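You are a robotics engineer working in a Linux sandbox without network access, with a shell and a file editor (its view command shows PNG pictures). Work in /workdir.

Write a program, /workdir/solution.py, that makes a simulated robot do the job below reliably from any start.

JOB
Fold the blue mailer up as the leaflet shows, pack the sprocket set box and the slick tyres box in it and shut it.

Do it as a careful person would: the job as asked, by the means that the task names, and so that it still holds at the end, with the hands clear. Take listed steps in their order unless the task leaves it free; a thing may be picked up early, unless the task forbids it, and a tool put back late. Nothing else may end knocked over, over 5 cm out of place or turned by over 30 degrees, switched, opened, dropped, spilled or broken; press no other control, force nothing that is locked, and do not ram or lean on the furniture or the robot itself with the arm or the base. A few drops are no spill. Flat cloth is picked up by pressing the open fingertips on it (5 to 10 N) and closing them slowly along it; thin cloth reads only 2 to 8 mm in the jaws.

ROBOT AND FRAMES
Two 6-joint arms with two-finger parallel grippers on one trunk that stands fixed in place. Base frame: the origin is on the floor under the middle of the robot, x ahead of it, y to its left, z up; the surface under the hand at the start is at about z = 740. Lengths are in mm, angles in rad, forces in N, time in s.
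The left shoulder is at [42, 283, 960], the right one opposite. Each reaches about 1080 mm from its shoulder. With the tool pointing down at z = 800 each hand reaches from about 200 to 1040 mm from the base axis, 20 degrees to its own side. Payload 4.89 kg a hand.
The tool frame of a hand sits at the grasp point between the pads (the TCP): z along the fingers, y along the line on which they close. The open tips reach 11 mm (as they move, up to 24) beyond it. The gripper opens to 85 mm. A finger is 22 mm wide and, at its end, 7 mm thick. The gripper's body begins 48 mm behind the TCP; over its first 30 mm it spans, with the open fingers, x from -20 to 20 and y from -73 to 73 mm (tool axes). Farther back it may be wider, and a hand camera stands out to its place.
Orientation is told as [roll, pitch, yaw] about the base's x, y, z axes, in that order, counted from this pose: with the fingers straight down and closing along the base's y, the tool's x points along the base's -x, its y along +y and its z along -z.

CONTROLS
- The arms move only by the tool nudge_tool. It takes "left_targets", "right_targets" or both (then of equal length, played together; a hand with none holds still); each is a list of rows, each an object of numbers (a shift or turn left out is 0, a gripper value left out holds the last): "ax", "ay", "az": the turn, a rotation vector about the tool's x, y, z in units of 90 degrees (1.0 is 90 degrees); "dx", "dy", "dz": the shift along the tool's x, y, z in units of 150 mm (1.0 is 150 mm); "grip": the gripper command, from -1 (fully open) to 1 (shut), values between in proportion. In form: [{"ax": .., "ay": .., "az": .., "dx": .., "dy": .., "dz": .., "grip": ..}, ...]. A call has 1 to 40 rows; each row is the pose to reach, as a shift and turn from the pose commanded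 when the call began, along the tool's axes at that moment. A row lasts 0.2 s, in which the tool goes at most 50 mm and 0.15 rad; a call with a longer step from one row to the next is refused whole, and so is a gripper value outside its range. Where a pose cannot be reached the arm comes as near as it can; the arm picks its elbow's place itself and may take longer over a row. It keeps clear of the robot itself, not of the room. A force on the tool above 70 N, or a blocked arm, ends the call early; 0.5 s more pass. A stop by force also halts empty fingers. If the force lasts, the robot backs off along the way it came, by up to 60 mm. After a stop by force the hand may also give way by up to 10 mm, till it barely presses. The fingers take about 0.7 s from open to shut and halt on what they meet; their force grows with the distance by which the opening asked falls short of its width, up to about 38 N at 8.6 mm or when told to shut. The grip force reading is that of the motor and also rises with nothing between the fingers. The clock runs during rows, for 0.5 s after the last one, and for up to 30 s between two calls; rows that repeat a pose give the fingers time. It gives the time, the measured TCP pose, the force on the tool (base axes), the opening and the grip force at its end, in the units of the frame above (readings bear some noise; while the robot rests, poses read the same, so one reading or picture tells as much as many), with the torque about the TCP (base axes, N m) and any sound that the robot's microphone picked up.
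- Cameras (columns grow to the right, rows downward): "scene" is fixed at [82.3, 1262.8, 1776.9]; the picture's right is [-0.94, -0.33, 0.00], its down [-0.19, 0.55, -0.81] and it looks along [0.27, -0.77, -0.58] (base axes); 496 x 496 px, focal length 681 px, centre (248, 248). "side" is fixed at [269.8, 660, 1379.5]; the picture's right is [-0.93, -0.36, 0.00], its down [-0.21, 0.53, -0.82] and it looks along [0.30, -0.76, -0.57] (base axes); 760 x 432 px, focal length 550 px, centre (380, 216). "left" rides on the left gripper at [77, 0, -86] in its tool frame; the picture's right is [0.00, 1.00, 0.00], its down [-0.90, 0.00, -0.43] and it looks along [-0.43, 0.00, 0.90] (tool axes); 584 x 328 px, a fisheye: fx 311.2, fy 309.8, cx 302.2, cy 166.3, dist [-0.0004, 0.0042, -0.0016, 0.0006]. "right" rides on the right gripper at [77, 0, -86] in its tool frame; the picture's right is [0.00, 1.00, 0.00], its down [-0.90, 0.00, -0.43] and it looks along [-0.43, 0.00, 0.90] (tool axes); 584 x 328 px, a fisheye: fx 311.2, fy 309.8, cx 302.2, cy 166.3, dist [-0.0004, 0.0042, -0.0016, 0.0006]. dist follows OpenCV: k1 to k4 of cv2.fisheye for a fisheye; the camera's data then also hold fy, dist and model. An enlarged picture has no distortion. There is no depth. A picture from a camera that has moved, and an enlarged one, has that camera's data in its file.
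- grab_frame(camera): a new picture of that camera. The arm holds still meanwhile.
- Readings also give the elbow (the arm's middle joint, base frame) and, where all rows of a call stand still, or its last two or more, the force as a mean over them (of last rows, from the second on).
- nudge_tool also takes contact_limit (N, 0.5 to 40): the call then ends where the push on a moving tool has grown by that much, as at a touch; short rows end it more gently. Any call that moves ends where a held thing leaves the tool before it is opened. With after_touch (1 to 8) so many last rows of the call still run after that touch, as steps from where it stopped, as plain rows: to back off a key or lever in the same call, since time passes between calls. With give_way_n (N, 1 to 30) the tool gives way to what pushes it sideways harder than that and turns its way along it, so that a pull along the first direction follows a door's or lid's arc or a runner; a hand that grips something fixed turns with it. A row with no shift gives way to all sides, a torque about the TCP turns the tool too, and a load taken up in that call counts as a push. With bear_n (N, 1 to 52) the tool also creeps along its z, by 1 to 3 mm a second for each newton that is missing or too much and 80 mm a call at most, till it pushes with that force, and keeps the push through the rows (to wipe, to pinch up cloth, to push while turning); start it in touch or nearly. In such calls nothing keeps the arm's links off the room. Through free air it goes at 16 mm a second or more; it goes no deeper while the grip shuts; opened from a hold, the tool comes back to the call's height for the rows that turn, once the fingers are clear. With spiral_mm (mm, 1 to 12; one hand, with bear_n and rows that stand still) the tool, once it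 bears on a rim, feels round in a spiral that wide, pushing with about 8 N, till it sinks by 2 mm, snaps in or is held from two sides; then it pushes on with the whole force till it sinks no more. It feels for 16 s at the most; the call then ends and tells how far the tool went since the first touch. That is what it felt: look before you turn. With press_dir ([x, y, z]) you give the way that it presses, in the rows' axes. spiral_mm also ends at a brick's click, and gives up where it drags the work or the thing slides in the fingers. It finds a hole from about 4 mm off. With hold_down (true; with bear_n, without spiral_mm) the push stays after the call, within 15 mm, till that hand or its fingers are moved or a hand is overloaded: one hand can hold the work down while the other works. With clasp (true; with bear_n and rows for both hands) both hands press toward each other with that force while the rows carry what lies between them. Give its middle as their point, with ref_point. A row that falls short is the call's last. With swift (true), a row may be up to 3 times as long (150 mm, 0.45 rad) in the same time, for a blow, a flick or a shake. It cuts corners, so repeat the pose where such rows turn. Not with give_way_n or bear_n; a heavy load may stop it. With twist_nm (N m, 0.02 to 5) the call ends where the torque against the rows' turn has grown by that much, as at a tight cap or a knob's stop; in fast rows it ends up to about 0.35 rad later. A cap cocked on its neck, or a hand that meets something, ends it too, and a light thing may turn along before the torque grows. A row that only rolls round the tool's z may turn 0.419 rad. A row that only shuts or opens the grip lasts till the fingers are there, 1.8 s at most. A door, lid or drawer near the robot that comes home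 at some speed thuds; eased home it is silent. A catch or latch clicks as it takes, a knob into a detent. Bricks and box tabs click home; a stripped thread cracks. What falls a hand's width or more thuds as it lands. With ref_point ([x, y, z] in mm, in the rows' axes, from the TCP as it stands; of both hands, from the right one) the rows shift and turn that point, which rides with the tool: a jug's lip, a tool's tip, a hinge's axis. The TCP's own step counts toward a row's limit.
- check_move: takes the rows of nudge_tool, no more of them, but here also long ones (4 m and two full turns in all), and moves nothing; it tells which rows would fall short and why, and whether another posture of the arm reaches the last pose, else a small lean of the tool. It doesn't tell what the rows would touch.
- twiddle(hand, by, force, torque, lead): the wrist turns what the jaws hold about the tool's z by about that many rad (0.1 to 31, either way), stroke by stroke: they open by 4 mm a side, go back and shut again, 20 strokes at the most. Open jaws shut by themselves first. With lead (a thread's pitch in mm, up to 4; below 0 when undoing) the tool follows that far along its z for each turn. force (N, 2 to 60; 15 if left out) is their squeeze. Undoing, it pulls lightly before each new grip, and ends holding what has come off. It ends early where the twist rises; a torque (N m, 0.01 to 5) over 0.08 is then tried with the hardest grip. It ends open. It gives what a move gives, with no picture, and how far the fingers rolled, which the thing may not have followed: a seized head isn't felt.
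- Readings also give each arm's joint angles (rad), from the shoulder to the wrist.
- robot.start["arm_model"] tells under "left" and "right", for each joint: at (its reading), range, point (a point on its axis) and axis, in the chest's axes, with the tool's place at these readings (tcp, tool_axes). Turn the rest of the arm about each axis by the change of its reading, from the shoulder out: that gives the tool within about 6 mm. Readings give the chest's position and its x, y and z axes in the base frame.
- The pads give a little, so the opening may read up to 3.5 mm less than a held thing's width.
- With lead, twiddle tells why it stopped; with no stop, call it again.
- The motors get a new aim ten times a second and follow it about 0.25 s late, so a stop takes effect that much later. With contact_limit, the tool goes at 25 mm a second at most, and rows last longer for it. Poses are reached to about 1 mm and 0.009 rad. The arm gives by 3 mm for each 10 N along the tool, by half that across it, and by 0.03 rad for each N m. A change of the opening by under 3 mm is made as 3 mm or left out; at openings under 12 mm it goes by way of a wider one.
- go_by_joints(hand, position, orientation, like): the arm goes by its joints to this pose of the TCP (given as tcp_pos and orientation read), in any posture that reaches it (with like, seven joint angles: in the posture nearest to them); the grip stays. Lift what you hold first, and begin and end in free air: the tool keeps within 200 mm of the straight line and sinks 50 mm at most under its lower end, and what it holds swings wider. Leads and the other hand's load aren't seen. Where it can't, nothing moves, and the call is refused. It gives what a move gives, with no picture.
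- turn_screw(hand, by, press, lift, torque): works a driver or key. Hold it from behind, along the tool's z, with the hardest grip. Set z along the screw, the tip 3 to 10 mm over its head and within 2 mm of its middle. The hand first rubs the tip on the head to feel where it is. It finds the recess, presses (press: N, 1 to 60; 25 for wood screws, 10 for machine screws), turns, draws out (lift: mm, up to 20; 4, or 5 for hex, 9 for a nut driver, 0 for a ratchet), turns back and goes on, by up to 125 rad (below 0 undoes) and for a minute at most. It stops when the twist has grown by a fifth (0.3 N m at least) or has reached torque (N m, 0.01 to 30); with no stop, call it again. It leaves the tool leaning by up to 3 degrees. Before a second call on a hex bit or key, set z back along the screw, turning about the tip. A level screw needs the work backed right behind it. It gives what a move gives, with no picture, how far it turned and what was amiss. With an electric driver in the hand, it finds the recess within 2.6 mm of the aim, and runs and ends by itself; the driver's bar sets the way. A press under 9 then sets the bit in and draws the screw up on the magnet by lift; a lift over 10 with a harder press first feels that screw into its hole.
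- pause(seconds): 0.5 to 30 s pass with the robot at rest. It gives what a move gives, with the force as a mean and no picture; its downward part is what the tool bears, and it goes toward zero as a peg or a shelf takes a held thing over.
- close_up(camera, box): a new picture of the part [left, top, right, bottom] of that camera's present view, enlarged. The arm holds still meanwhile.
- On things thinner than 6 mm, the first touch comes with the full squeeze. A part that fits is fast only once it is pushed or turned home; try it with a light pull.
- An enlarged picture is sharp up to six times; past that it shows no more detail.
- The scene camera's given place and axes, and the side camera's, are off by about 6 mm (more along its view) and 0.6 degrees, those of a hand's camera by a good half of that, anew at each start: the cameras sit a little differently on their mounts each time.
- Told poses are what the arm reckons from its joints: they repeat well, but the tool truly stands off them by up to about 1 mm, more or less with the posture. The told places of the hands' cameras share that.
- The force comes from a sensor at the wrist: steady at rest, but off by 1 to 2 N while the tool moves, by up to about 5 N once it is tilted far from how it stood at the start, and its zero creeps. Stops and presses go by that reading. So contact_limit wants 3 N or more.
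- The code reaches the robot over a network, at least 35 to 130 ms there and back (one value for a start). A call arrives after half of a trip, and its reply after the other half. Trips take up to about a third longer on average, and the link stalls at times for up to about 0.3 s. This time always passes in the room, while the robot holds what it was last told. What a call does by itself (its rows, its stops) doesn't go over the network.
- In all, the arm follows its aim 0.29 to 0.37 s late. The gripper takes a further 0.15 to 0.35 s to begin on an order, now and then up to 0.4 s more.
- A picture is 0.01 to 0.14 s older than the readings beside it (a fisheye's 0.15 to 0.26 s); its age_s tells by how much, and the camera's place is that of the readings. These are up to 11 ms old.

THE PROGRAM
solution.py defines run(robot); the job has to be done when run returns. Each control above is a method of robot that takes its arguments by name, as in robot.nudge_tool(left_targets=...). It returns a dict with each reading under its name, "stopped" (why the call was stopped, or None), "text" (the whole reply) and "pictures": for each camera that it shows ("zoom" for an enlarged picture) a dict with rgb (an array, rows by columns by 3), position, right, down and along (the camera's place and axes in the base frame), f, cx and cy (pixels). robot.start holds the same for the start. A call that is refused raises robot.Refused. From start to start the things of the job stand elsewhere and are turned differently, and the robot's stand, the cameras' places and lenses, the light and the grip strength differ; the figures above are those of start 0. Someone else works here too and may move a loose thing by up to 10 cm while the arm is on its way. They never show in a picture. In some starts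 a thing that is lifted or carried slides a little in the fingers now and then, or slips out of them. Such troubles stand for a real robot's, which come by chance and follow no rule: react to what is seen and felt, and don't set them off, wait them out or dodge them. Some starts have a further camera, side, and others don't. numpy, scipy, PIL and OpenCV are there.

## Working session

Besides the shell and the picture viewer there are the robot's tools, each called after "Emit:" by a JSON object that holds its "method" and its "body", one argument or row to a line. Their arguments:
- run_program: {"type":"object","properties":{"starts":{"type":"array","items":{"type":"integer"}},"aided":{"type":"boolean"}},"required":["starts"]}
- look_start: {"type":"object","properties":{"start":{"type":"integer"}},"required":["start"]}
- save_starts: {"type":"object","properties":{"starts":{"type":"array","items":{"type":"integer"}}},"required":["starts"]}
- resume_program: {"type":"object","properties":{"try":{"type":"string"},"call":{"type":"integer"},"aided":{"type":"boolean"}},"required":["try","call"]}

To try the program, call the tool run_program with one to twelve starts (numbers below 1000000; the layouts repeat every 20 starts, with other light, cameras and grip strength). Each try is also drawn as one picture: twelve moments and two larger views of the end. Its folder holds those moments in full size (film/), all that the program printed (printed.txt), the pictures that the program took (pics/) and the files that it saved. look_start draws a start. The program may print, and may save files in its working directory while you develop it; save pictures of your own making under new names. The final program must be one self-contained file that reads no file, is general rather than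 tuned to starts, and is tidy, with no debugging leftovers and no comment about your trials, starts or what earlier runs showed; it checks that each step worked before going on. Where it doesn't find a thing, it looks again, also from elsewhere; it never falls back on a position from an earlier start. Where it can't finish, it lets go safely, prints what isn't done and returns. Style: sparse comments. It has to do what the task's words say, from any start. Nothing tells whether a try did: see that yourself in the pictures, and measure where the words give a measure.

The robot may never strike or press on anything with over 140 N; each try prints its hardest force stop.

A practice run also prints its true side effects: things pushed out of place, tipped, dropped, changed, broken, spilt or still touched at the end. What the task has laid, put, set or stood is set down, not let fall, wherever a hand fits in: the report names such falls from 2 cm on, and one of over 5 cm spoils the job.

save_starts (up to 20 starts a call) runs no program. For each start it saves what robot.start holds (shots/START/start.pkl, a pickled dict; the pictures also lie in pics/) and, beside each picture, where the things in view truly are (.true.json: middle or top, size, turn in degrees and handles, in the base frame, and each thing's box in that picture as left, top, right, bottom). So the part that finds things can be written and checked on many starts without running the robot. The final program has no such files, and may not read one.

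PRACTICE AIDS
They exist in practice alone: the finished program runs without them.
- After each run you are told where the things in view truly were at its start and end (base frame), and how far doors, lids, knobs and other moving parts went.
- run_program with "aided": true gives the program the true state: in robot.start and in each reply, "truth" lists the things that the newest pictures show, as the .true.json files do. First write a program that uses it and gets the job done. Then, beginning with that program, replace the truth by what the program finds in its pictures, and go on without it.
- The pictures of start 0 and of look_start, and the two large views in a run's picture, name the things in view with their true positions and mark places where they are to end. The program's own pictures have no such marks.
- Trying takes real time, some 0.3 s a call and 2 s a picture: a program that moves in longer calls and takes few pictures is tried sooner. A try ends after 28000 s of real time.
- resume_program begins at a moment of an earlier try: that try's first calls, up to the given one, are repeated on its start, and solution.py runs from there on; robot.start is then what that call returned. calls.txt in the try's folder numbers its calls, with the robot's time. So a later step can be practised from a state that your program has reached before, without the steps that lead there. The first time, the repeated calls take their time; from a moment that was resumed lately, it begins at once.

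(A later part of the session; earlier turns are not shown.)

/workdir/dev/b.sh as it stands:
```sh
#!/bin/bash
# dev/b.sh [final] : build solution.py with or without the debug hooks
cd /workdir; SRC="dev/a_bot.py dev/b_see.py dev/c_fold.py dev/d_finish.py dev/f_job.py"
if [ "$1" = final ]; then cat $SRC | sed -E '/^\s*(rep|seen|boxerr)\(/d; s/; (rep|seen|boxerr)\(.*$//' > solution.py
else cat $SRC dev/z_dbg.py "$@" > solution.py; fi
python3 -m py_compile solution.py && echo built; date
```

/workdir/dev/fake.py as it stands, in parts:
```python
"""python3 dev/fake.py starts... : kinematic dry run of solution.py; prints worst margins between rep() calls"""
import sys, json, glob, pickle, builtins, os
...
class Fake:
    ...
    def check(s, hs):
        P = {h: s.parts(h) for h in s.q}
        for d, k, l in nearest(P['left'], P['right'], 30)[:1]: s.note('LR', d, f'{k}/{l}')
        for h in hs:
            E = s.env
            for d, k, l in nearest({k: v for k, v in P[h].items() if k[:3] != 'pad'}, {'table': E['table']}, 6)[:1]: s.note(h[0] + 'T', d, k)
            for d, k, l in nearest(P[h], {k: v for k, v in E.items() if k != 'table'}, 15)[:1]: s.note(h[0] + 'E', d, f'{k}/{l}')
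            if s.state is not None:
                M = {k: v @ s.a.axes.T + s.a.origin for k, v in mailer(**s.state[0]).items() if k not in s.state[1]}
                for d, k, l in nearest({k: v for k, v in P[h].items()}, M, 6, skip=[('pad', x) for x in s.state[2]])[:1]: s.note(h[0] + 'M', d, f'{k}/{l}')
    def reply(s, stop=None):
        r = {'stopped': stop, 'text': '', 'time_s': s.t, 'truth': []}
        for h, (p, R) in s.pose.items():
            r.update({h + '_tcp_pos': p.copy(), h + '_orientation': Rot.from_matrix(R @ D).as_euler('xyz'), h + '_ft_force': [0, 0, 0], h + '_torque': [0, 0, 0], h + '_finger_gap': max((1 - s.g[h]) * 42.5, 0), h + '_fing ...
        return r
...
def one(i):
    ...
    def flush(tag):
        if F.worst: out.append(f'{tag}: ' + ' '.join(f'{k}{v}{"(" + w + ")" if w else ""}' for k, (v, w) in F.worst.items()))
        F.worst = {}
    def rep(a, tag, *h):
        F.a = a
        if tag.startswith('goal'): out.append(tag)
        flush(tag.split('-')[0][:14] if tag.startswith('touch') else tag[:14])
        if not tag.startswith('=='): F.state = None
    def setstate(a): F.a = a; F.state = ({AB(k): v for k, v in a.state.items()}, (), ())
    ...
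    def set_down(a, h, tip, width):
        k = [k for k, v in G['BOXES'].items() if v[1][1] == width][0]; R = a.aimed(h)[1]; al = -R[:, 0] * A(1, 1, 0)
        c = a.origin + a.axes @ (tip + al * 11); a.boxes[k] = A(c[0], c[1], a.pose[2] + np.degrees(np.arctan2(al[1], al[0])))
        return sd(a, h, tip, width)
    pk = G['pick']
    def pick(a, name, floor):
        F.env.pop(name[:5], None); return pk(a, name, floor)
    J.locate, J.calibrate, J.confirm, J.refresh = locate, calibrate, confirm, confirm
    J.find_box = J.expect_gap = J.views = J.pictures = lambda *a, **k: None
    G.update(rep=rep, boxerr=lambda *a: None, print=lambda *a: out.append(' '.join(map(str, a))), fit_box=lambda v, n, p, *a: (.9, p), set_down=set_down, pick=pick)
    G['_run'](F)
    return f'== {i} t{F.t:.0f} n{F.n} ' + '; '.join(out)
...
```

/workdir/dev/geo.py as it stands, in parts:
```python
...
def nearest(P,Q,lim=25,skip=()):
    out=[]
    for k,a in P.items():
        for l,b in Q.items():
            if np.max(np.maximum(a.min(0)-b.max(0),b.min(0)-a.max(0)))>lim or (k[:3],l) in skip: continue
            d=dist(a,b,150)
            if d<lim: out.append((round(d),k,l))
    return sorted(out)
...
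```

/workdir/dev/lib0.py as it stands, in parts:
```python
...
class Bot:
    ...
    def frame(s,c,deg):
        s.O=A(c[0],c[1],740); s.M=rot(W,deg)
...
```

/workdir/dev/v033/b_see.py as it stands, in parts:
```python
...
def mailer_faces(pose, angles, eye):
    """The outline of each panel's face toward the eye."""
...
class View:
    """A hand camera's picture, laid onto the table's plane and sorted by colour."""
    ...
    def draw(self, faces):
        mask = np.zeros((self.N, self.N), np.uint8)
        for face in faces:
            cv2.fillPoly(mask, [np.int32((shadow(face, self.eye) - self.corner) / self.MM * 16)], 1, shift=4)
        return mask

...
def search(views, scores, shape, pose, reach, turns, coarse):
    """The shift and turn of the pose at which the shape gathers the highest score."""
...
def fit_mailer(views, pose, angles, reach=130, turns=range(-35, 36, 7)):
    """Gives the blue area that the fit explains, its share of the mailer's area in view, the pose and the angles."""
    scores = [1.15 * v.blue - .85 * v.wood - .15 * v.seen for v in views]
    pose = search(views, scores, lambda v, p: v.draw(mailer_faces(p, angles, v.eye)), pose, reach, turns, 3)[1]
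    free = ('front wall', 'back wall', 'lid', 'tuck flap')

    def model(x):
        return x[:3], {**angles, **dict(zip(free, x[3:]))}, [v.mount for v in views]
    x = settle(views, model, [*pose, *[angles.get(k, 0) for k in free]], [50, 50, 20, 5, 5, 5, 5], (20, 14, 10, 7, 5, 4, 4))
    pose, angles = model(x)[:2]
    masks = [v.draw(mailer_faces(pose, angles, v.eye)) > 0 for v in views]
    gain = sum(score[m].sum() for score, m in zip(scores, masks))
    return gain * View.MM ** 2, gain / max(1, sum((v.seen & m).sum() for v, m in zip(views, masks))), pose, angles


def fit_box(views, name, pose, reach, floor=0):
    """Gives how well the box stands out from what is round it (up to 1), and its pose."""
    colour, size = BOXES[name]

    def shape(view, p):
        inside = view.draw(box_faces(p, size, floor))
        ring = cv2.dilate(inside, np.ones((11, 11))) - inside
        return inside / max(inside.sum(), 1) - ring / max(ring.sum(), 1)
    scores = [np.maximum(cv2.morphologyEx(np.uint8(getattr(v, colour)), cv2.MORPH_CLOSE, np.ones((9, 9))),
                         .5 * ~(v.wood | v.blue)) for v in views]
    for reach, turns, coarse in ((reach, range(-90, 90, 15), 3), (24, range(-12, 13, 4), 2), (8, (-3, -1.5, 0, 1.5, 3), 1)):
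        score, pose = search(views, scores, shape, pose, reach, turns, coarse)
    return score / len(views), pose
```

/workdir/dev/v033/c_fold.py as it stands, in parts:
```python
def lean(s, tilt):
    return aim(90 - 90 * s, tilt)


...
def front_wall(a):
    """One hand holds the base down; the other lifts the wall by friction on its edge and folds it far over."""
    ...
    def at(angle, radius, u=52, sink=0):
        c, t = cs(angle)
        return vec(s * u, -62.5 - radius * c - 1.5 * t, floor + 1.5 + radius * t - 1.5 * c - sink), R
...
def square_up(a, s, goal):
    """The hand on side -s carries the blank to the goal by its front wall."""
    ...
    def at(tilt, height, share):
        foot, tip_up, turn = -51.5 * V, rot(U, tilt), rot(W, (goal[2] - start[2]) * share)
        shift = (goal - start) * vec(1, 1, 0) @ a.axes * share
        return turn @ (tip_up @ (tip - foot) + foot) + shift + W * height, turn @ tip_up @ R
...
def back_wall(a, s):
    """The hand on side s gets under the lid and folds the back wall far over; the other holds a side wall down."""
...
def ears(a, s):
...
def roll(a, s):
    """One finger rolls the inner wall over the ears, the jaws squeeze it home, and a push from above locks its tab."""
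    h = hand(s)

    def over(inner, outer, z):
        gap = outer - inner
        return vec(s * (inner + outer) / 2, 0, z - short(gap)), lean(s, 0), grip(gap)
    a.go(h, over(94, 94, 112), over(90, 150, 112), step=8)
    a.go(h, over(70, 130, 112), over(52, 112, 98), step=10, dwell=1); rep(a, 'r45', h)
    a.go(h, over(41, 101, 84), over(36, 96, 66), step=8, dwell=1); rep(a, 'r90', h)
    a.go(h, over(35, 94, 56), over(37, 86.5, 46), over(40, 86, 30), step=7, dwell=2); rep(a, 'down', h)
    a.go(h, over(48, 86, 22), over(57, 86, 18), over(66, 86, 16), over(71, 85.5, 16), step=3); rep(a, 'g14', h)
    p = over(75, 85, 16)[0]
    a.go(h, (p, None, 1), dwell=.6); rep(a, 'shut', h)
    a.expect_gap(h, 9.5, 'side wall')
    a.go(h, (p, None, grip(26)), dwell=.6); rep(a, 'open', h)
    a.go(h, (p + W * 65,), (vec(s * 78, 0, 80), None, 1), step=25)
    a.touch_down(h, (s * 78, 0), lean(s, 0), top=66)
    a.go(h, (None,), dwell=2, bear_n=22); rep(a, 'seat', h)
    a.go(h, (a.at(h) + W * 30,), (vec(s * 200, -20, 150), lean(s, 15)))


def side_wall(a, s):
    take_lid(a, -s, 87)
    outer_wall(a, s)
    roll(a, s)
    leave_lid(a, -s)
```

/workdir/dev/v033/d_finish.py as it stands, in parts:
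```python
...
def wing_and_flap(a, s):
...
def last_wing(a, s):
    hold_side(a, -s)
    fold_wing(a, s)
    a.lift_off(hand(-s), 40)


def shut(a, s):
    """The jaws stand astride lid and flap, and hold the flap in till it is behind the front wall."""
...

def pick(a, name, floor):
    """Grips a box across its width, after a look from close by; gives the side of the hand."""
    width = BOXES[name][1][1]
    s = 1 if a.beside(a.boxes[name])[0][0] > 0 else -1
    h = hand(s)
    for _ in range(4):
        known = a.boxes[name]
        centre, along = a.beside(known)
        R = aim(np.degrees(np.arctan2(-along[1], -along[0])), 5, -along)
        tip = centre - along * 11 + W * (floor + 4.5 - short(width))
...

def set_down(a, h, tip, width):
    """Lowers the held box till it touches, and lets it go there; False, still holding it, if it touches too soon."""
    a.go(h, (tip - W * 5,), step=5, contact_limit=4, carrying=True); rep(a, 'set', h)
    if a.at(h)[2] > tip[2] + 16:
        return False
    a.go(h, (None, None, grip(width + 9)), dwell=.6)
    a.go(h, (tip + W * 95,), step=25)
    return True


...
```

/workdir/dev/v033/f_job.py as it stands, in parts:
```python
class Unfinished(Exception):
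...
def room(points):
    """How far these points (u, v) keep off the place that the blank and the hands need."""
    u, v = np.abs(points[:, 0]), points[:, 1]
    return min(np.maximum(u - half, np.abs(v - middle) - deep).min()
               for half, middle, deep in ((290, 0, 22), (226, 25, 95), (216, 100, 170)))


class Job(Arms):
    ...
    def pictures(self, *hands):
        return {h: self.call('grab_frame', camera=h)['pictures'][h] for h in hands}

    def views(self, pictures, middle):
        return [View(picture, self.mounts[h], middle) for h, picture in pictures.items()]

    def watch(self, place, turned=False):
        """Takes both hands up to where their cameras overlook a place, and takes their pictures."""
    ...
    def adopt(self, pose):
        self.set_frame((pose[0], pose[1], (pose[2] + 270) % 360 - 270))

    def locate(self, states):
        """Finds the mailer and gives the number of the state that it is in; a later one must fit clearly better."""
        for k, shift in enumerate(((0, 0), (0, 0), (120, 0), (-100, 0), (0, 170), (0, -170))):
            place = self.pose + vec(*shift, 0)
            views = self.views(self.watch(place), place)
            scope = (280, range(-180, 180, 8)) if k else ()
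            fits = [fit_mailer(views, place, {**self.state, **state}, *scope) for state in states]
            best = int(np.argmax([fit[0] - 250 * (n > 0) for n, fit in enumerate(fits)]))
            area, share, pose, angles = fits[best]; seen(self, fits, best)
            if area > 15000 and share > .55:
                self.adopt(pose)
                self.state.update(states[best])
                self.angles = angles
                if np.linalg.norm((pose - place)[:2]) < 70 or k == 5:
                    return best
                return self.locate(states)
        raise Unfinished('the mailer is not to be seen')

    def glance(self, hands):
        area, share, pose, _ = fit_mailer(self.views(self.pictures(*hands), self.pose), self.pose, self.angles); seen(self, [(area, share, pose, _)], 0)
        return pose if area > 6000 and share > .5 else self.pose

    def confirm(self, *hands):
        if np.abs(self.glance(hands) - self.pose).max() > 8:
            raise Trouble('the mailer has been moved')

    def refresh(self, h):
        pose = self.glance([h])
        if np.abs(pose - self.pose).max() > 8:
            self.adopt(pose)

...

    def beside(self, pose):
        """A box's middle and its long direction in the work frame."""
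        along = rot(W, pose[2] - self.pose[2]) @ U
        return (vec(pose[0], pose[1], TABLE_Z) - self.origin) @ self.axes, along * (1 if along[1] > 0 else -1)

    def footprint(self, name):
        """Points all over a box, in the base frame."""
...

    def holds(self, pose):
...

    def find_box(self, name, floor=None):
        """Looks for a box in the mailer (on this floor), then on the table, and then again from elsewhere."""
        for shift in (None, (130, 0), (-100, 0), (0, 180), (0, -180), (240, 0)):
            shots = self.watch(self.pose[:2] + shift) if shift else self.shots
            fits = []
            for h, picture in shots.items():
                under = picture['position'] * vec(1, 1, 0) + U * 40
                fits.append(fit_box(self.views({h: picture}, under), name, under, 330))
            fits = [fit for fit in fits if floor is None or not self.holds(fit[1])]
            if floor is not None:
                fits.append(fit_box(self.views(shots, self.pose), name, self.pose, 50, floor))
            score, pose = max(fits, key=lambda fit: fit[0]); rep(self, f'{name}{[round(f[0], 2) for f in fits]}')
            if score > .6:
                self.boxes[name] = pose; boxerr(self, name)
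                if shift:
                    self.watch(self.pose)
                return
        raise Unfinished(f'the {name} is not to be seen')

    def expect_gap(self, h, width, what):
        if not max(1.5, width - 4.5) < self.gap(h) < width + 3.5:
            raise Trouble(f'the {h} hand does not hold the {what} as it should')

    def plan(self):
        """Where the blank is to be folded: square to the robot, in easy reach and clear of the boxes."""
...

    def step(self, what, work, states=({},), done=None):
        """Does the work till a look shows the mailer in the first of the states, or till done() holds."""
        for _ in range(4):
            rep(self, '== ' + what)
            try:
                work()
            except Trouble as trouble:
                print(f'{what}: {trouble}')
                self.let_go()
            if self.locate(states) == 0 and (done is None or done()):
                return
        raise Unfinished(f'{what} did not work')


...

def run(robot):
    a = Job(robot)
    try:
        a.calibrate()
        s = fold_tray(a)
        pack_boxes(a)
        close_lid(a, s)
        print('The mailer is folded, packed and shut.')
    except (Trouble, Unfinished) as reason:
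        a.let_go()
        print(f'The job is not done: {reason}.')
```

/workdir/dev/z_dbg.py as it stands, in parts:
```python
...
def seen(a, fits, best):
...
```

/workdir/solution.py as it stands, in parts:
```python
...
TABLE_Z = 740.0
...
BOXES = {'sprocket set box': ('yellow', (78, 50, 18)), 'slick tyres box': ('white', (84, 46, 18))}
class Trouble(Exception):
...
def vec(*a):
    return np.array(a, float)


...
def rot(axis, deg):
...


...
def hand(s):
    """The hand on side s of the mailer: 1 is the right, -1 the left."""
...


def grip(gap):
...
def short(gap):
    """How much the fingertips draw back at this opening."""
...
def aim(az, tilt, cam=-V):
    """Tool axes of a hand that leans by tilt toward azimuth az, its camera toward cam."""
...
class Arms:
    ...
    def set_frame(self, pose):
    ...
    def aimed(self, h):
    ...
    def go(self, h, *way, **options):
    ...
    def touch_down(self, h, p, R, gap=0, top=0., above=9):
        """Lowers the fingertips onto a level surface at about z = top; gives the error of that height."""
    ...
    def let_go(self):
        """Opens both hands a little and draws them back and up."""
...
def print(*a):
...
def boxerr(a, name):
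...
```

View /workdir/tmp/sheet.png

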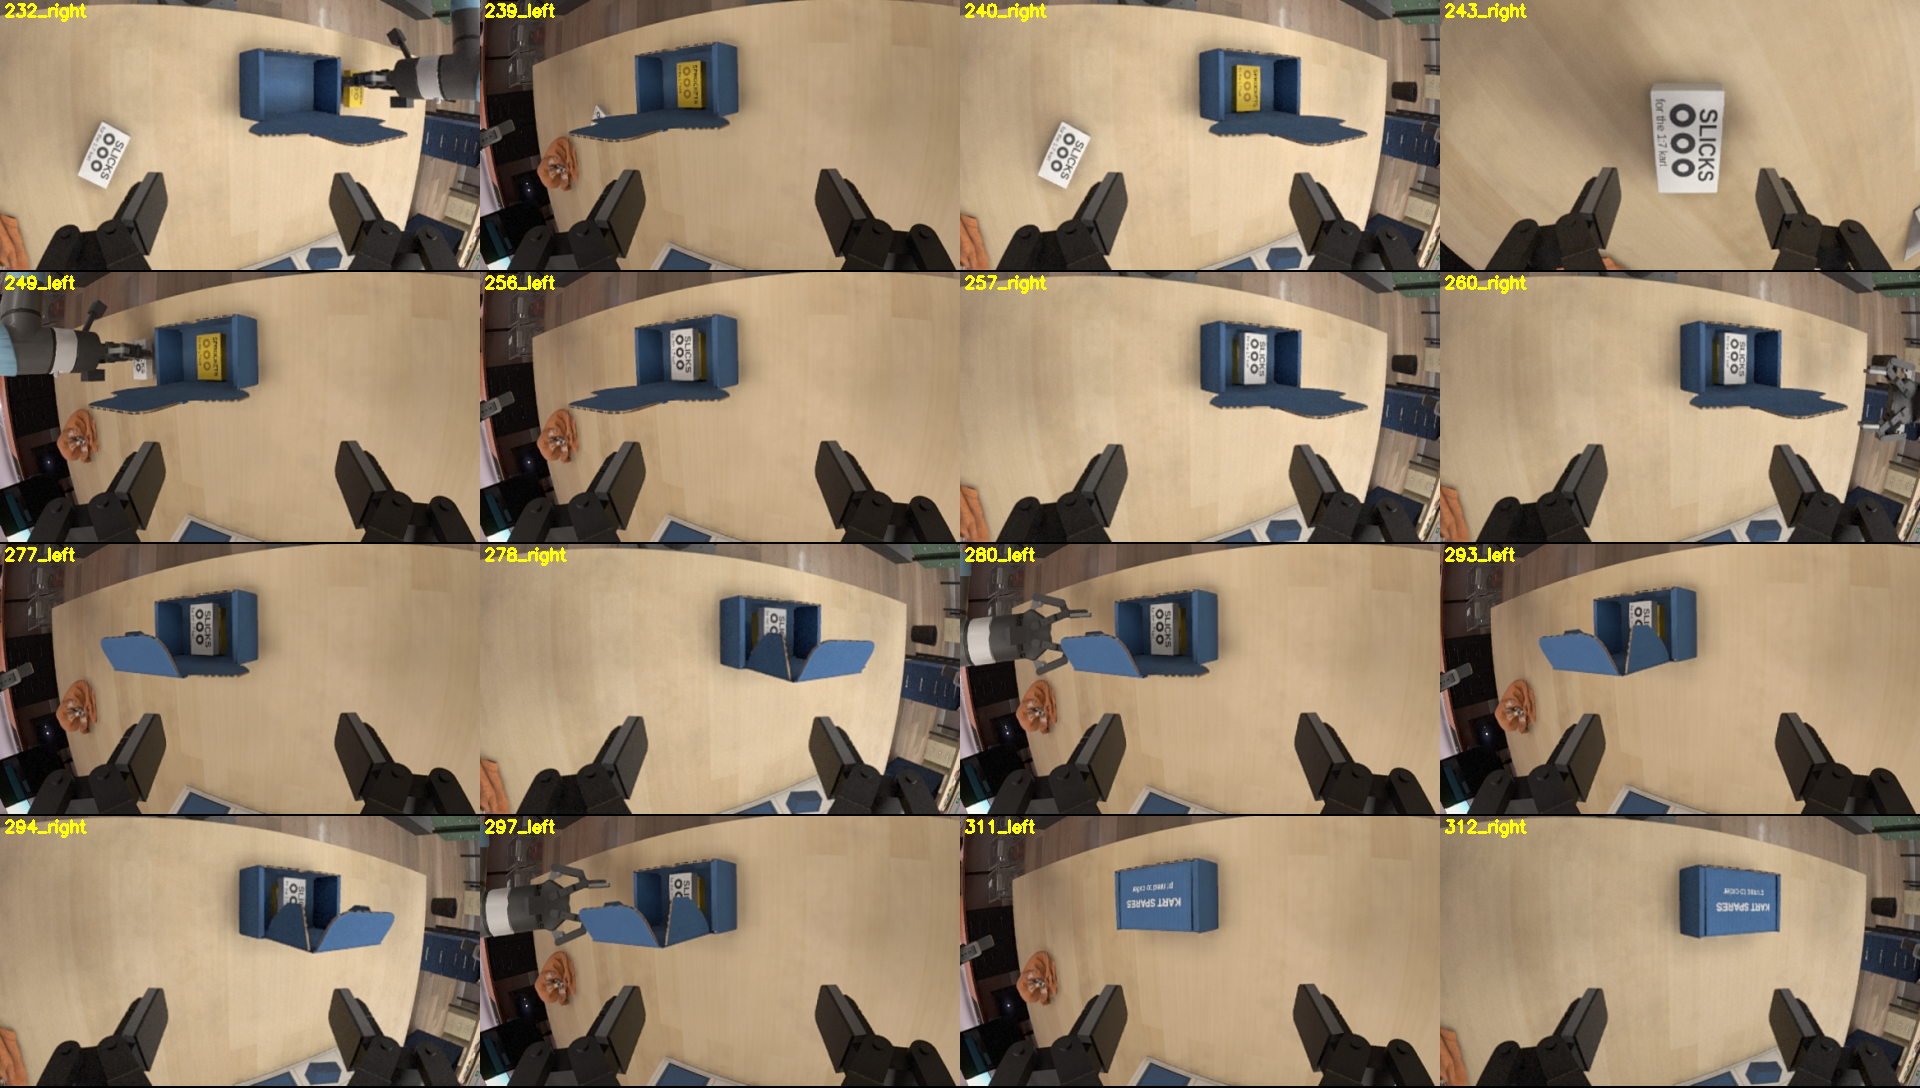

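```bash
cd /workdir; python3 - <<'E'
import re
def sub(f,a,b):
    s=open(f).read(); assert s.count(a)==1,(f,a,s.count(a)); open(f,'w').write(s.replace(a,b))
f='dev/d_finish.py'; s=open(f).read(); i=s.index('def pick(')
s=s[:i]+'''def pick(a, name):
    """Grips a box across its width, after a look from close by; gives the side of the hand."""
    width = BOXES[name][1][1]
    s = 1 if a.beside(a.boxes[name])[0][0] > 0 else -1
    h, along = hand(s), V

    def grasp(height):
        nonlocal along
        centre, along = a.beside(a.boxes[name], along)
        R = aim(np.degrees(np.arctan2(-along[1], -along[0])), 5, -along)
        return centre - along * 11 + W * (height + 6 - short(width)), R, grip(width + 26)
    a.go(h, grasp(135))
    for _ in range(4):
        known = a.boxes[name]
        a.go(h, grasp(55), dwell=.4)
        score, pose = fit_box(a.views(a.pictures(h), known), name, known, 120); rep(a, f'box{score:.2f}', h)
        if score < .6:
            raise Trouble(f'the {name} is not where it was seen')
        a.boxes[name] = pose; boxerr(a, name)
        if np.abs(pose - known).max() < 8:
            break
    a.go(h, grasp(24), step=20)
    if a.go(h, grasp(0), step=5, contact_limit=8):
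        raise Trouble(f'the fingers met something beside the {name}')
    a.go(h, (None, None, grip(width - 9)), dwell=1); rep(a, 'grip', h)
    a.expect_gap(h, width, name)
    return s


def set_down(a, h, tip, width, highest=np.inf):
    """Lowers the held box till it touches, and lets it go there; False, still holding it, if it touches too high."""
    a.go(h, (tip - W * 5,), step=5, contact_limit=4, carrying=True); rep(a, 'set', h)
    if a.at(h)[2] > tip[2] + highest:
        return False
    a.go(h, (None, None, grip(width + 9)), dwell=.6)
    a.go(h, (tip + W * 95,), step=20)
    return True


def move_aside(a, name):
    s = pick(a, name)
    tip = a.aimed(hand(s))[0]
    spot = vec(s * max(330, abs(tip[0])), max(110, tip[1]), tip[2])
    a.go(hand(s), (tip + W * 15,), (spot + W * 15,), step=30, carrying=True)
    set_down(a, hand(s), spot, BOXES[name][1][1])


def pack(a, name, k):
    """Sets a box into side k of the mailer; the hand leans to the middle, so that it clears the side wall."""
    width = BOXES[name][1][1]
    s = pick(a, name)
    h, R, z, tilt = hand(s), aim(270, 5), 6 - short(width), rot(V, -k * 15)
    tip, wait = a.aimed(h)[0], vec(s * 175, -8, z + 15)
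    place = vec(k * (59 - width), 3, 3) + tilt @ vec(k * width / 2, -11, z)
    a.go(h, (tip + W * 15,), (wait, R), step=30, carrying=True)
    a.refresh(hand(-s))
    a.go(h, (vec(s * 165, -8, z + 78), R), (place + W * 74, tilt @ R), step=30, carrying=True); rep(a, 'over', h)
    a.expect_gap(h, width, name)
    if not set_down(a, h, place, width, 24):
        a.go(h, (place + W * 85,), (wait + W * 75, R), step=30, carrying=True)
        set_down(a, h, wait - W * 15, width)
'''
open(f,'w').write(s)

sub('dev/c_fold.py','''    a.go(h, over(35, 94, 56), over(37, 86.5, 46), over(40, 86, 30), step=7, dwell=2); rep(a, 'down', h)
    a.go(h, over(48, 86, 22), over(57, 86, 18), over(66, 86, 16), over(71, 85.5, 16), step=3); rep(a, 'g14', h)
    p = over(75, 85, 16)[0]
    a.go(h, (p, None, 1), dwell=.6); rep(a, 'shut', h)
    a.expect_gap(h, 9.5, 'side wall')
    a.go(h, (p, None, grip(26)), dwell=.6); rep(a, 'open', h)
    a.go(h, (p + W * 65,), (vec(s * 78, 0, 80), None, 1), step=25)
    a.touch_down(h, (s * 78, 0), lean(s, 0), top=66)
    a.go(h, (None,), dwell=2, bear_n=22); rep(a, 'seat', h)
    a.go(h, (a.at(h) + W * 30,), (vec(s * 200, -20, 150), lean(s, 15)))
''','''    clicks, home = a.clicks, over(75, 85, 16)[0]
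    for newton in (22, 30):
        a.go(h, over(35, 94, 56), over(37, 86.5, 46), over(40, 86, 30), step=7, dwell=2); rep(a, 'down', h)
        a.go(h, over(48, 86, 22), over(57, 86, 18), over(66, 86, 16), over(71, 85.5, 16), step=3); rep(a, 'g14', h)
        a.go(h, (home, None, 1), dwell=.6); rep(a, 'shut', h)
        a.expect_gap(h, 9.5, 'side wall')
        a.go(h, (home, None, grip(26)), dwell=.6); rep(a, 'open', h)
        a.go(h, (home + W * 65,), (vec(s * 78, 0, 80), None, 1), step=25)
        a.touch_down(h, (s * 78, 0), lean(s, 0), top=66)
        a.go(h, (None,), dwell=2, bear_n=newton); rep(a, 'seat', h)
        if a.clicks > clicks:
            break
        a.go(h, over(78, 78, 90), over(36, 96, 85), step=15, dwell=.6)
    a.go(h, (a.at(h) + W * 30,), (vec(s * 200, -20, 150), lean(s, 15)))
''')

sub('dev/b_see.py','''                         .5 * ~(v.wood | v.blue)) for v in views]''','''                         .5 * ~(v.wood | v.blue | v.yellow)) for v in views]''')

f='dev/f_job.py'
sub(f,'''    def beside(self, pose):
        """A box's middle and its long direction in the work frame."""
        along = rot(W, pose[2] - self.pose[2]) @ U
        return (vec(pose[0], pose[1], TABLE_Z) - self.origin) @ self.axes, along * (1 if along[1] > 0 else -1)
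''','''    def beside(self, pose, toward=V):
        """A box's middle and its long direction in the work frame."""
        along = rot(W, pose[2] - self.pose[2]) @ U
        return (vec(pose[0], pose[1], TABLE_Z) - self.origin) @ self.axes, along * (1 if along @ toward > 0 else -1)
''')
s=open(f).read(); i=s.index('    def find_box('); j=s.index('    def expect_gap')
s=s[:i]+'''    def sight_box(self, name, tray=False):
        """Looks for a box in the last pictures: on the table and, once that is folded, in the tray."""
        fits = []
        for h, picture in self.shots.items():
            for y in (-260, 260):
                place = vec(self.pose[0] + 40, self.pose[1] + y, 0)
                fits.append(fit_box(self.views({h: picture}, place), name, place, 290))
            if tray:
                fits += [fit_box(self.views({h: picture}, self.pose), name, self.pose, 60, floor) for floor in (3, 21)]
        score, pose = max(fits, key=lambda fit: fit[0]); rep(self, f'{name}{[round(f[0], 2) for f in fits]}')
        if score > .64:
            self.boxes[name] = pose; boxerr(self, name)
        return score > .64

    def find_box(self, name, tray=False):
        for shift in ((130, 0), (-100, 0), (0, 180), (0, -180), (240, 0), None):
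            if self.sight_box(name, tray):
                break
            if shift is None:
                raise Unfinished(f'the {name} is not to be seen')
            self.watch(self.pose[:2] + shift)
        if shift != (130, 0):
            self.watch(self.pose)

'''+s[j:]
i=s.index('    def step('); j=s.index('def run(')
s=s[:i]+'''    def step(self, what, work, states=({},), done=None, before=None):
        """Does the work till a look shows the mailer in the first of the states, or till done() holds."""
        for _ in range(4):
            if before:
                before(self)
            rep(self, '== ' + what)
            try:
                work()
            except Trouble as trouble:
                print(f'{what}: {trouble}')
                self.let_go()
            state = self.locate(states)
            if done() if done else state == 0:
                self.state.update(states[0])
                return
        raise Unfinished(f'{what} did not work')


def make_room(a):
    for name in BOXES:
        def is_clear():
            a.sight_box(name)
            return room((a.footprint(name) - a.origin) @ a.axes) > -10
        if not is_clear():
            a.step(f'Moving the {name} aside', lambda: move_aside(a, name), done=is_clear)


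def fold_tray(a):
    for name in BOXES:
        a.find_box(name)
    goal, s = a.plan(), -1 if a.pose[2] > -90 else 1; rep(a, f'goal{goal}')
    front = [{'front wall': angle, 'left front ear': ear, 'right front ear': ear} for angle, ear in ((87, -18), (55, 0), (24, 0), (0, 0))]
    a.step('Folding the front wall', lambda: front_wall(a), front, lambda: a.angles['front wall'] > 75)
    a.step('Turning the blank', lambda: square_up(a, s, goal), done=lambda: (np.abs(a.pose - goal) < (20, 20, 7)).all())
    back = [{'back wall': angle, 'base': tipped} for angle, tipped in ((76, 0), (48, 0), (28, 28), (0, 0))]
    a.step('Folding the back wall', lambda: back_wall(a, s), back, lambda: a.angles['back wall'] > 60, make_room)
    for k in (s, -s):
        states = [{hand(k) + ' front ear': f, hand(k) + ' back ear': b} for f in (90, -10) for b in (90, 0)]
        a.step(f'Folding the {hand(k)} ears', lambda: ears(a, k), states, before=make_room)
    for k in (-s, s):
        parts = [hand(k) + part for part in (' outer wall', ' wall top', ' inner wall')]
        states = [dict(zip(parts, angles)) for angles in ((90, 92, 88), (52, 45, 50), (45, 0, 0), (0, 0, 0))]
        states[0].update({'front wall': 89, 'back wall': 88})
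        a.step(f'Rolling the {hand(k)} side wall', lambda: side_wall(a, k), states, before=make_room)
    return s


def pack_boxes(a):
    for name, k in zip(BOXES, (1, -1)):
        def is_packed():
            a.find_box(name, True)
            return a.holds(a.boxes[name])
        if not is_packed():
            a.step(f'Packing the {name}', lambda: pack(a, name, k), done=is_packed)


def close_lid(a, s):
    states = [{hand(-s) + ' wing': wing, 'tuck flap': flap} for wing in (93, 0) for flap in (61, 0)]
    a.step(f'Folding the {hand(-s)} wing and the tuck flap', lambda: wing_and_flap(a, -s), states)
    a.step(f'Folding the {hand(s)} wing', lambda: last_wing(a, s), [{hand(s) + ' wing': wing} for wing in (92, 0)])
    states = [{'lid': lid, 'tuck flap': flap} for lid, flap in ((91, 88), (72, 100), (50, 62), (20, 62), (0, 62))]
    a.step('Shutting the lid', lambda: shut(a, s), states, lambda: a.angles['lid'] > 82)


'''+s[j:]
open(f,'w').write(s)

f='dev/fake.py'
sub(f,"def set_down(a, h, tip, width):","def set_down(a, h, tip, width, *more):")
sub(f,"        return sd(a, h, tip, width)\n","        setstate(a); r = sd(a, h, tip, width, *more); F.state = None; flush('released'); return r\n")
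sub(f,"""    def pick(a, name, floor):
        F.env.pop(name[:5], None); return pk(a, name, floor)""","""    def pick(a, name):
        F.env.pop(name[:5], None); return pk(a, name)""")
sub(f,"J.find_box = J.expect_gap","J.find_box = J.sight_box = J.expect_gap")
sub(f,"if not tag.startswith('=='): F.state = None","if not tag.startswith(('==', 'set')): F.state = None")
sub(f,"r = {'stopped': stop, 'text': '',","r = {'stopped': stop, 'text': 'click',")
sub(f,"nearest({k: v for k, v in P[h].items()}, M, 6,","nearest({k: v for k, v in P[h].items()}, M, 9,")
E
dev/b.sh; python3 dev/fake.py 17 12 14 0
cat > tmp/off.py <<'E'
"""python3 tmp/off.py RUN : replays a run's replies through the present solution's vision (no moves are checked)"""
import sys,pickle,glob,os,time,numpy as np
os.chdir('/workdir/tmp'); G={}; exec(open('/workdir/solution.py').read(),G)
def load(run):
    f=open(glob.glob(f'/workdir/runs/{run}*')[0]+'/replies.pkl','rb'); R=[]
    while True:
        try: R.append(pickle.load(f))
        except EOFError: return R
E
cat > tmp/t1.py <<'E'
exec(open('/workdir/tmp/off.py').read())
R=load('033'); G['print']=lambda *a: print(*a)
class Rb: start=R[0]
a=G['Job'](Rb); a.mounts={'left':np.array([-0.1,4.5,-0.7,-0.4,-0.2,0.1]),'right':np.array([0.2,1.3,-6.8,0.,0.2,-0.4])}
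for n,tray in ((6,0),(48,0),(88,0),(126,0),(153,0),(180,1),(202,1),(218,1)):
    for r in R[:n+1]: G['upd'](r)
    m=G['TRUTH']['blue mailer']; a.set_frame((*m['centre'][:2],m['yaw']))
    a.shots={h:R[n-1+k]['pictures'][h] for k,h in enumerate(('left','right'))}
    t=time.process_time()
    for name in G['BOXES']: a.sight_box(name,tray)
    print(time.process_time()-t)
E
python3 tmp/t1.py
```

```text
built
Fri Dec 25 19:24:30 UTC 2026
== 17 t487 n199 goal[415.   0. -90.]; ear: lJ0.22(q3); ear: lE9(drv+/sproc); ear: rJ0.22(q3); ear: rE8(drv-/slick); set: lM6(pad+/base); released: lM7(pad+/base); set: rM7(pad-/base); released: rM7(pad+/LIW); The mailer is folded, packed and shut.
== 12 t489 n199 goal[400.  25. -90.]; under: lE5(plug/leaf); ear: lJ0.16(q3); ear: lE14(drv+/sproc); ear: rJ0.22(q3); down: rE10(cou+/slick); down: lE13(cou-/sproc); set: lM6(pad+/base); released: lM7(pad+/base); set: rM7(pad-/base); released: rM7(pad+/LIW); The mailer is folded, packed and shut.
== 14 t489 n199 goal[620.   5. -90.]; ear: rE14(drv-/slick); set: lM6(pad+/base); released: lM7(pad+/base); set: rM7(pad-/base); released: rM7(pad+/LIW); The mailer is folded, packed and shut.
== 0 t485 n199 goal[405. -20. -90.]; ear: lJ0.23(q3); ear: rJ0.17(q3); ear: rE14(cou-/slick); set: lM6(pad+/base); released: lM7(pad+/base); set: rM7(pad-/base); released: rM7(pad+/LIW); The mailer is folded, packed and shut.
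sprocket set box[0.42, 0.59, 0.41, 0.9] #0 t0 M[0 0 1] 0 0 
  box [603.5 251.   -1. ] err[0.5 1.  0. ]
slick tyres box[0.85, 0.26, 0.91, 0.3] #0 t0 M[0 0 1] 0 0 
  box [ 506.  -318.5  -32.5] err[ 2.  -1.5  0.5]
0.6022992199999999
sprocket set box[0.42, 0.26, 0.43, 0.85] #0 t0 M[0 0 2] 0 0 FW88 LFE-20 RFE-20
  box [604.  252.5   0. ] err[1.  2.5 1. ]
slick tyres box[0.86, 0.28, 0.91, 0.3] #0 t0 M[0 0 2] 0 0 
  box [ 506.5 -318.5  -32.5] err[ 2.5 -1.5  0.5]
0.5452471400000001
sprocket set box[0.29, 0.18, 0.43, 0.58] #0 t0 M[0 0 2] 0 0 BW82 LBE-4 RBE-4
slick tyres box[0.46, 0.17, 0.91, 0.31] #0 t0 M[0 0 2] 0 0 
  box [ 506.5 -318.   -32.5] err[ 2.5 -1.   0.5]
0.5261159799999997
sprocket set box[0.39, 0.23, 0.43, 0.28] #0 t0 M[0 0 1] 0 0 BW70 LFE90 LBE88 RFE92 RBE93
slick tyres box[0.78, 0.19, 0.91, 0.3] #0 t0 M[0 0 1] 0 0 
  box [ 506.  -318.   -32.5] err[ 2.  -1.   0.5]
0.53261987
sprocket set box[0.29, 0.21, 0.43, 0.77] #0 t0 M[0 0 1] 0 0 BW88 RFE89 RBE89 ROW90 RWT95 RIW85
  box [605.  252.5   1.5] err[2.  2.5 2.5]
slick tyres box[0.33, 0.19, 0.9, 0.3] #0 t0 M[0 0 1] 0 0 
  box [ 506.  -318.5  -32.5] err[ 2.  -1.5  0.5]
0.5666171489999998
sprocket set box[0.29, 0.26, 0.03, 0.02, 0.43, 0.81, 0.03, 0.03] #0 t0 M[0 0 1] 0 0 FW89 LBE89 LOW90 LWT94 LIW85
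  box [604.5 252.   -1.5] err[ 1.5  2.  -0.5]
slick tyres box[0.43, 0.25, 0.06, 0.04, 0.9, 0.31, 0.05, 0.04] #0 t0 M[0 0 1] 0 0 
  box [ 507.  -319.   -32.5] err[ 3.  -2.   0.5]
1.1036084600000002
sprocket set box[0.83, 0.83, 0.84, 0.84, 0.82, 0.81, 0.82, 0.81] #0 t0 M[0 0 1] 0 0 
  box [ 419.  -17. -180.] err[ 0. -1. -1.]
slick tyres box[0.37, 0.19, 0.04, 0.03, 0.91, 0.3, 0.04, 0.03] #0 t0 M[0 0 1] 0 0 
  box [ 507.  -319.   -32.5] err[ 3.  -2.   0.5]
1.0737474800000006
sprocket set box[0.29, 0.31, 0.31, 0.29, 0.25, 0.3, 0.29, 0.28] #0 t0 M[0 0 1] 0 0 
slick tyres box[0.73, 0.73, 0.74, 0.82, 0.69, 0.7, 0.71, 0.75] #0 t0 M[0 0 1] 0 0 
  box [ 414.5  -18.5 -179. ] err[-0.5 -2.5  1. ]
1.071823179
```

Emit:
{"method": "run_program", "body": {
  "starts": [37],
  "aided": true
}}

```text
start 37: the program ran to its end; ended at 109 s after 65 calls; force stops 0; side effects: none; picture: runs/034_start37/film.png
truly, at the start (base frame, mm): blue mailer middle [445.0, -4.0, 741.0], turned 29.0 degrees; sprocket set box middle [534.0, 258.0, 749.0], turned 166.0 degrees; blue mailer inside top [443.0, -1.0, 743.0], turned 29.0 degrees; slick tyres box middle [531.0, -262.0, 749.0], turned 33.0 degrees; mailer leaflet middle [835.0, 94.0, 873.0], turned -78.0 degrees; blue mailer front wall middle [485.0, -77.0, 741.0], turned to 0.0 degrees (shut 90.0, open 0.0); blue mailer left front ear middle [394.0, -125.0, 741.0], turned to -0.0 degrees (shut 90.0, open 0.0); blue mailer right front ear middle [574.0, -26.0, 741.0], turned to -0.0 degrees (shut 90.0, open 0.0); blue mailer right inner wall middle [606.0, 84.0, 741.0], turned to -0.0 degrees (shut 90.0, open 0.0); blue mailer right wall top middle [577.0, 68.0, 741.0], turned to -0.0 degrees (shut 90.0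, open 0.0); blue mailer left outer wall middle [344.0, -59.0, 741.0], turned to -0.0 degrees (shut 90.0, open 0.0); blue mailer right outer wall middle [546.0, 51.0, 741.0], turned to -0.0 degrees (shut 90.0, open 0.0); blue mailer right back ear middle [496.0, 117.0, 741.0], turned to 0.0 degrees (shut 90.0, open 0.0); blue mailer right lid wing middle [450.0, 186.0, 741.0], turned to 0.0 degrees (shut 90.0, open 0.0); blue mailer left wall top middle [314.0, -76.0, 741.0], turned to -0.0 degrees (shut 90.0, open 0.0); blue mailer left inner wall middle [284.0, -92.0, 741.0], turned to -0.0 degrees (shut 90.0, open 0.0)
truly, at the end (base frame, mm): blue mailer middle [446.0, -4.0, 742.0], turned 29.0 degrees; sprocket set box middle [534.0, 258.0, 749.0], turned 166.0 degrees; blue mailer inside top [444.0, -1.0, 743.0], turned 29.0 degrees; slick tyres box middle [531.0, -262.0, 749.0], turned 33.0 degrees; blue mailer right lid wing middle [450.0, 186.0, 742.0], turned to -0.0 degrees (shut 90.0, open 0.0); blue mailer left front ear middle [395.0, -125.0, 742.0], turned to 0.1 degrees (shut 90.0, open 0.0); blue mailer tuck flap middle [330.0, 208.0, 742.0], turned to -0.0 degrees (shut 90.0, open 0.0); blue mailer lid middle [367.0, 140.0, 742.0], turned to -0.0 degrees (shut 90.0, open 0.0); blue mailer front wall middle [485.0, -77.0, 742.0], turned to 0.1 degrees (shut 90.0, open 0.0); blue mailer right back ear middle [497.0, 117.0, 742.0], turned to 0.0 degrees (shut 90.0, open 0.0); blue mailer left outer wall middle [345.0, -59.0, 742.0], turned to 0.1 degrees (shut 90.0, open 0.0); blue mailer left wall top middle [314.0, -76.0, 742.0], turned to -0.1 degrees (shut 90.0, open 0.0); blue mailer left inner wall middle [284.0, -92.0, 742.0], turned to 0.1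 degrees (shut 90.0, open 0.0); blue mailer back wall middle [406.0, 69.0, 742.0], turned to -0.0 degrees (shut 90.0, open 0.0); blue mailer left lid wing middle [283.0, 94.0, 742.0], turned to 0.0 degrees (shut 90.0, open 0.0); blue mailer right front ear middle [575.0, -27.0, 742.0], turned to 0.0 degrees (shut 90.0, open 0.0)
truly, parts that move: blue mailer front wall turns from 90 (shut) to 0 (open) degrees: 0 at the start, 0 to 0.1 on the way, 0.1 at the end; blue mailer left front ear turns from 90 (shut) to 0 (open) degrees: -0 at the start, -0 to 0.1 on the way, 0.1 at the end; blue mailer right front ear turns from 90 (shut) to 0 (open) degrees: -0 at the start, -0 to -0 on the way, 0 at the end; blue mailer right inner wall turns from 90 (shut) to 0 (open) degrees: -0 at the start, -0 to -0 on the way, -0 at the end; blue mailer right wall top turns from 90 (shut) to 0 (open) degrees: -0 at the start, -0 to -0 on the way, -0 at the end; blue mailer left outer wall turns from 90 (shut) to 0 (open) degrees: -0 at the start, -0 to 0.1 on the way, 0.1 at the end; blue mailer right outer wall turns from 90 (shut) to 0 (open) degrees: -0 at the start, -0 to -0 on the way, 0 at the end; blue mailer right back ear turns from 90 (shut) to 0 (open) degrees: 0 at the start, 0 to 0 on the way, 0 at the end
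```

```bash
cd /workdir; cat > dev/brief.sh <<'E'
#!/bin/bash
# dev/brief.sh [N] : short form of the last N runs' logs
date; for d in $(ls -d /workdir/runs/* | tail -${1:-1}); do echo $d; python3 /workdir/dev/brief.py $d/log.txt; done
E
cat > dev/brief.py <<'E'
import re,sys
out=[]
for l in open(sys.argv[1]):
    l=l.strip()
    if re.match(r'(r45|r90|g14|open|a52|a64|a76|astride|flat|under|held|l50|side|tip|pinch|lid|shut|a92) ',l): continue
    if 'held thing left' in l and 'row' in l: out.append('!held'); continue
    if 'heard: click' in l: out.append('click'); continue
    if l.startswith('touch'): out.append(l.split()[0].replace('touch','z')); continue
    if l.startswith('=='): out.append('\n'+' '.join(w for w in l.split(' M[')[0].split() if w not in('the','=='))+':'); continue
    if re.match(r'(sprocket set|slick tyres) box\[',l): out.append(l[:2]+str(max(eval(l[l.index('['):l.index(']')+1])))); continue
    if l.startswith('box ['):
        m=re.search(r'err\[(.*)\]',l)
        if m and max(abs(float(x)) for x in m.group(1).split())>3.5: out.append(l)
        continue
    if l.startswith('see'):
        m=re.match(r'see (\d) (\d+) ([\d.]+) (\[[^\]]*,?[^\].]*\] )?(\[.*?\]) ?(err\[.*?\])? ?(.*)',l)
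        k,area,share,alt,pose,err,ang=m.groups(); e=[float(x) for x in err[4:-1].split()] if err else None
        ang=[x for x in ang.split() if '/' in x and abs(float(re.sub('[A-Z]','',x.split('/')[0]))-float(x.split('/')[1]))>4] if err else [x for x in ang.split() if abs(float(re.sub('[A-Z]','',x)))>5 and alt]
        out.append(f"see{k if k!='0' else ''} {share}"+(f" m{-max(eval(alt))}" if alt else '')+(' '+err if e and max(map(abs,e))>2 else '' if e else ' '+str([round(float(x)) for x in pose[1:-1].split()]).replace(',',''))+''.join(' '+x for x in ang)); continue
    l=re.sub(r' #\d+ t\d+','',l); l=re.sub(r' [LR]\[[^\]]*\]','',l) if not l.startswith(('set','bear','seat')) else l
    l=re.sub(r' M\[-?[012] -?[012] [12]\] -?[01] [01]','',l); l=re.sub(r' F\[-?[0-3] -?[0-3] -?[0-3]\]','',l); l=l.replace(' g2.7','')
    out.append(l)
print('; '.join(out).replace('; \n','\n').replace(':;',':'))
E
chmod +x dev/brief.sh; dev/brief.sh
```

```text
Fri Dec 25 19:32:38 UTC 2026
/workdir/runs/034_start37
see 0.65 err[-53.5 19. -110.6]; see 0.71 err[-64.6 25.2 -109.7]; see 0.00 err[-65.9 26.4 -109.3]; mounts[0.7 -0.7 0.2 0.1 0.1 0. 1.4 0.5 -0.4 -0. 0.1 -0. ] M[37 61 1] 109 0; sp0.88; sl0.82; box [531.6 -273.6 34. ] err[0.6 -11.6 1. ]; goal[400. -5. -90.] M[37 61 1] 109 0
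Folding front wall #9 t8: see 0.60 err[-54.6 31.5 -102.6]; Folding the front wall: the mailer has been moved; see3 0.71 m68 err[-64.6 28. -109.1]
Folding front wall #20 t29: see 0.57 err[-54.7 30.9 -103. ]; Folding the front wall: the mailer has been moved; see2 0.70 m85 err[-64.7 27.4 -109.4] FW22/0
Folding front wall #31 t47: see 0.57 err[-70.4 31.2 -108.9] FW25/0; z-1.8; z2.8; over F[2 -5 35] M[38 59 1] 109 0; see1 0.73 m249 err[-68.6 30.6 -109.8] FW56/0
Folding front wall #48 t78: see 0.55 err[-70.7 25.1 -102.6] FW56/0; z-1.8; z1.9; over F[1 -6 35] M[41 64 1] 110 0; see2 0.71 m373 err[-64.9 29.2 -109.4] FW24/0; The job is not done: Folding the front wall did not work.
```

```bash
cd /workdir; python3 - <<'E'
def sub(f,a,b):
    s=open(f).read(); assert s.count(a)==1,(f,a,s.count(a)); open(f,'w').write(s.replace(a,b))
f='dev/b_see.py'
sub(f,'''"""Gives the blue area that the fit explains, its share of the mailer's area in view, the pose and the angles."""''','''"""Gives the blue area that the fit explains, the share that it gets wrong, the pose and the angles."""''')
sub(f,'''    masks = [v.draw(mailer_faces(pose, angles, v.eye)) > 0 for v in views]
    gain = sum(score[m].sum() for score, m in zip(scores, masks))
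    return gain * View.MM ** 2, gain / max(1, sum((v.seen & m).sum() for v, m in zip(views, masks))), pose, angles
''','''    gain, right, wrong = 0, 1, 0
    for view, score in zip(views, scores):
        mask = view.draw(mailer_faces(pose, angles, view.eye))
        gain += score[mask > 0].sum()
        right += view.blue[mask > 0].sum()
        wrong += view.wood[mask > 0].sum() + view.blue[cv2.dilate(mask, np.ones((41, 41))) > mask].sum()
    return gain * View.MM ** 2, wrong / right, pose, angles
''')
f='dev/f_job.py'
s=open(f).read(); i=s.index('    def locate('); j=s.index('    def confirm')
s=s[:i]+'''    def locate(self, states):
        """Finds the mailer and gives the number of the state that it is in; a later one must fit clearly better."""
        shifts, place = [(120, 0), (-100, 0), (0, 170), (0, -170)], self.pose
        for _ in range(7):
            views = self.views(self.watch(place), place)
            for scope in ((), (280, range(-180, 180, 8))):
                fits = [fit_mailer(views, place, {**self.state, **state}, *scope) for state in states]
                best = int(np.argmax([fit[0] - 250 * (n > 0) for n, fit in enumerate(fits)]))
                area, wrong, pose, angles = fits[best]; seen(self, fits, best)
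                if wrong < .1:
                    break
            if area > 15000 and wrong < .22:
                self.adopt(pose)
                self.state.update(states[best])
                self.angles = angles
                if np.linalg.norm((pose - place)[:2]) < 70:
                    return best
                place = self.pose
            elif shifts:
                place = self.pose + vec(*shifts.pop(0), 0)
        raise Unfinished('the mailer is not to be seen')

    def glance(self, hands):
        area, wrong, pose, _ = fit_mailer(self.views(self.pictures(*hands), self.pose), self.pose, self.angles); seen(self, [(area, wrong, pose, _)], 0)
        return pose if area > 6000 and wrong < .22 else self.pose

'''+s[j:]
open(f,'w').write(s)
E
dev/b.sh
cat > tmp/t2.py <<'E'
exec(open('/workdir/tmp/off.py').read())
G['print']=lambda *a: print(*a)
NM={'left wing':'left lid wing','right wing':'right lid wing'}
for run,mounts in (('033',{'left':np.array([-0.1,4.5,-0.7,-0.4,-0.2,0.1]),'right':np.array([0.2,1.3,-6.8,0.,0.2,-0.4])}),('034',None)):
    R=load(run); G['TRUTH'].clear()
    class Rb: start=R[0]
    a=G['Job'](Rb)
    if mounts: a.mounts=mounts
    n=1;o=[]
    while n<len(R):
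        G['upd'](R[n]); P=R[n].get('pictures') if 'left_tcp_pos' not in R[n] or R[n].get('pictures') and len(R[n]['pictures'])==1 else None
        if P and len(P)==1:
            P=dict(P)
            if n+1<len(R) and len(R[n+1].get('pictures') or {})==1: n+=1; P.update(R[n]['pictures'])
            T=G['TRUTH']; m=T['blue mailer']; pose=np.array([*m['centre'][:2],m['yaw']]); ang={k:T[NM.get(k,k)]['now'] for k in G['PANELS'] if NM.get(k,k) in T}
            V=a.views(P,pose); f=G['fit_mailer'](V,pose,ang); g=G['fit_mailer'](V,pose+(0,0,100),ang)
            o.append(f'{n}:{len(P)} {f[1]:.2f}/{g[1]:.2f}')
        n+=1
    print(run,'; '.join(o))
E
python3 tmp/t2.py
```

```text
built
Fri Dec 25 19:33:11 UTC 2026
033 3:2 0.00/0.26; 6:2 0.00/0.31; 9:2 0.01/0.32; 12:2 0.00/0.26; 15:2 0.00/0.31; 19:2 0.19/0.46; 36:2 0.01/0.38; 38:1 0.00/0.26; 48:2 0.00/0.40; 51:2 0.00/0.28; 54:2 0.00/0.41; 56:1 0.00/0.36; 88:2 0.01/1.17; 90:1 0.00/0.98; 107:2 0.04/0.92; 109:1 0.04/0.80; 126:2 0.04/0.94; 128:1 0.04/0.88; 153:2 0.01/1.42; 155:1 0.00/1.19; 180:2 0.01/1.42; 183:2 0.02/0.89; 186:2 0.01/1.54; 189:1 876.00/3261.00; 194:1 0.01/0.88; 202:2 0.03/1.88; 205:1 934.00/3484.00; 210:1 0.02/0.91; 218:2 0.03/1.95; 220:1 0.02/13.40; 237:2 0.03/0.99; 239:1 0.03/1.02; 252:2 0.03/0.89; 254:1 0.02/0.90; 268:2 0.01/0.63
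034 3:2 0.01/0.25; 6:2 0.00/0.30; 9:2 0.03/0.30; 13:2 0.01/0.25; 20:2 0.01/0.30; 24:2 0.01/0.26; 31:2 0.01/0.31; 35:2 0.01/0.25; 48:2 0.01/0.31; 52:2 0.02/0.26; 65:2 0.01/0.31
```

```bash
cd /workdir; sed -i 's/if area > 15000 and wrong < .22:/if area > 15000 and wrong < .17:/; s/area > 6000 and wrong < .22/area > 6000 and wrong < .25/' dev/f_job.py; dev/b.sh
```

```text
built
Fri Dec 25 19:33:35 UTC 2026
```

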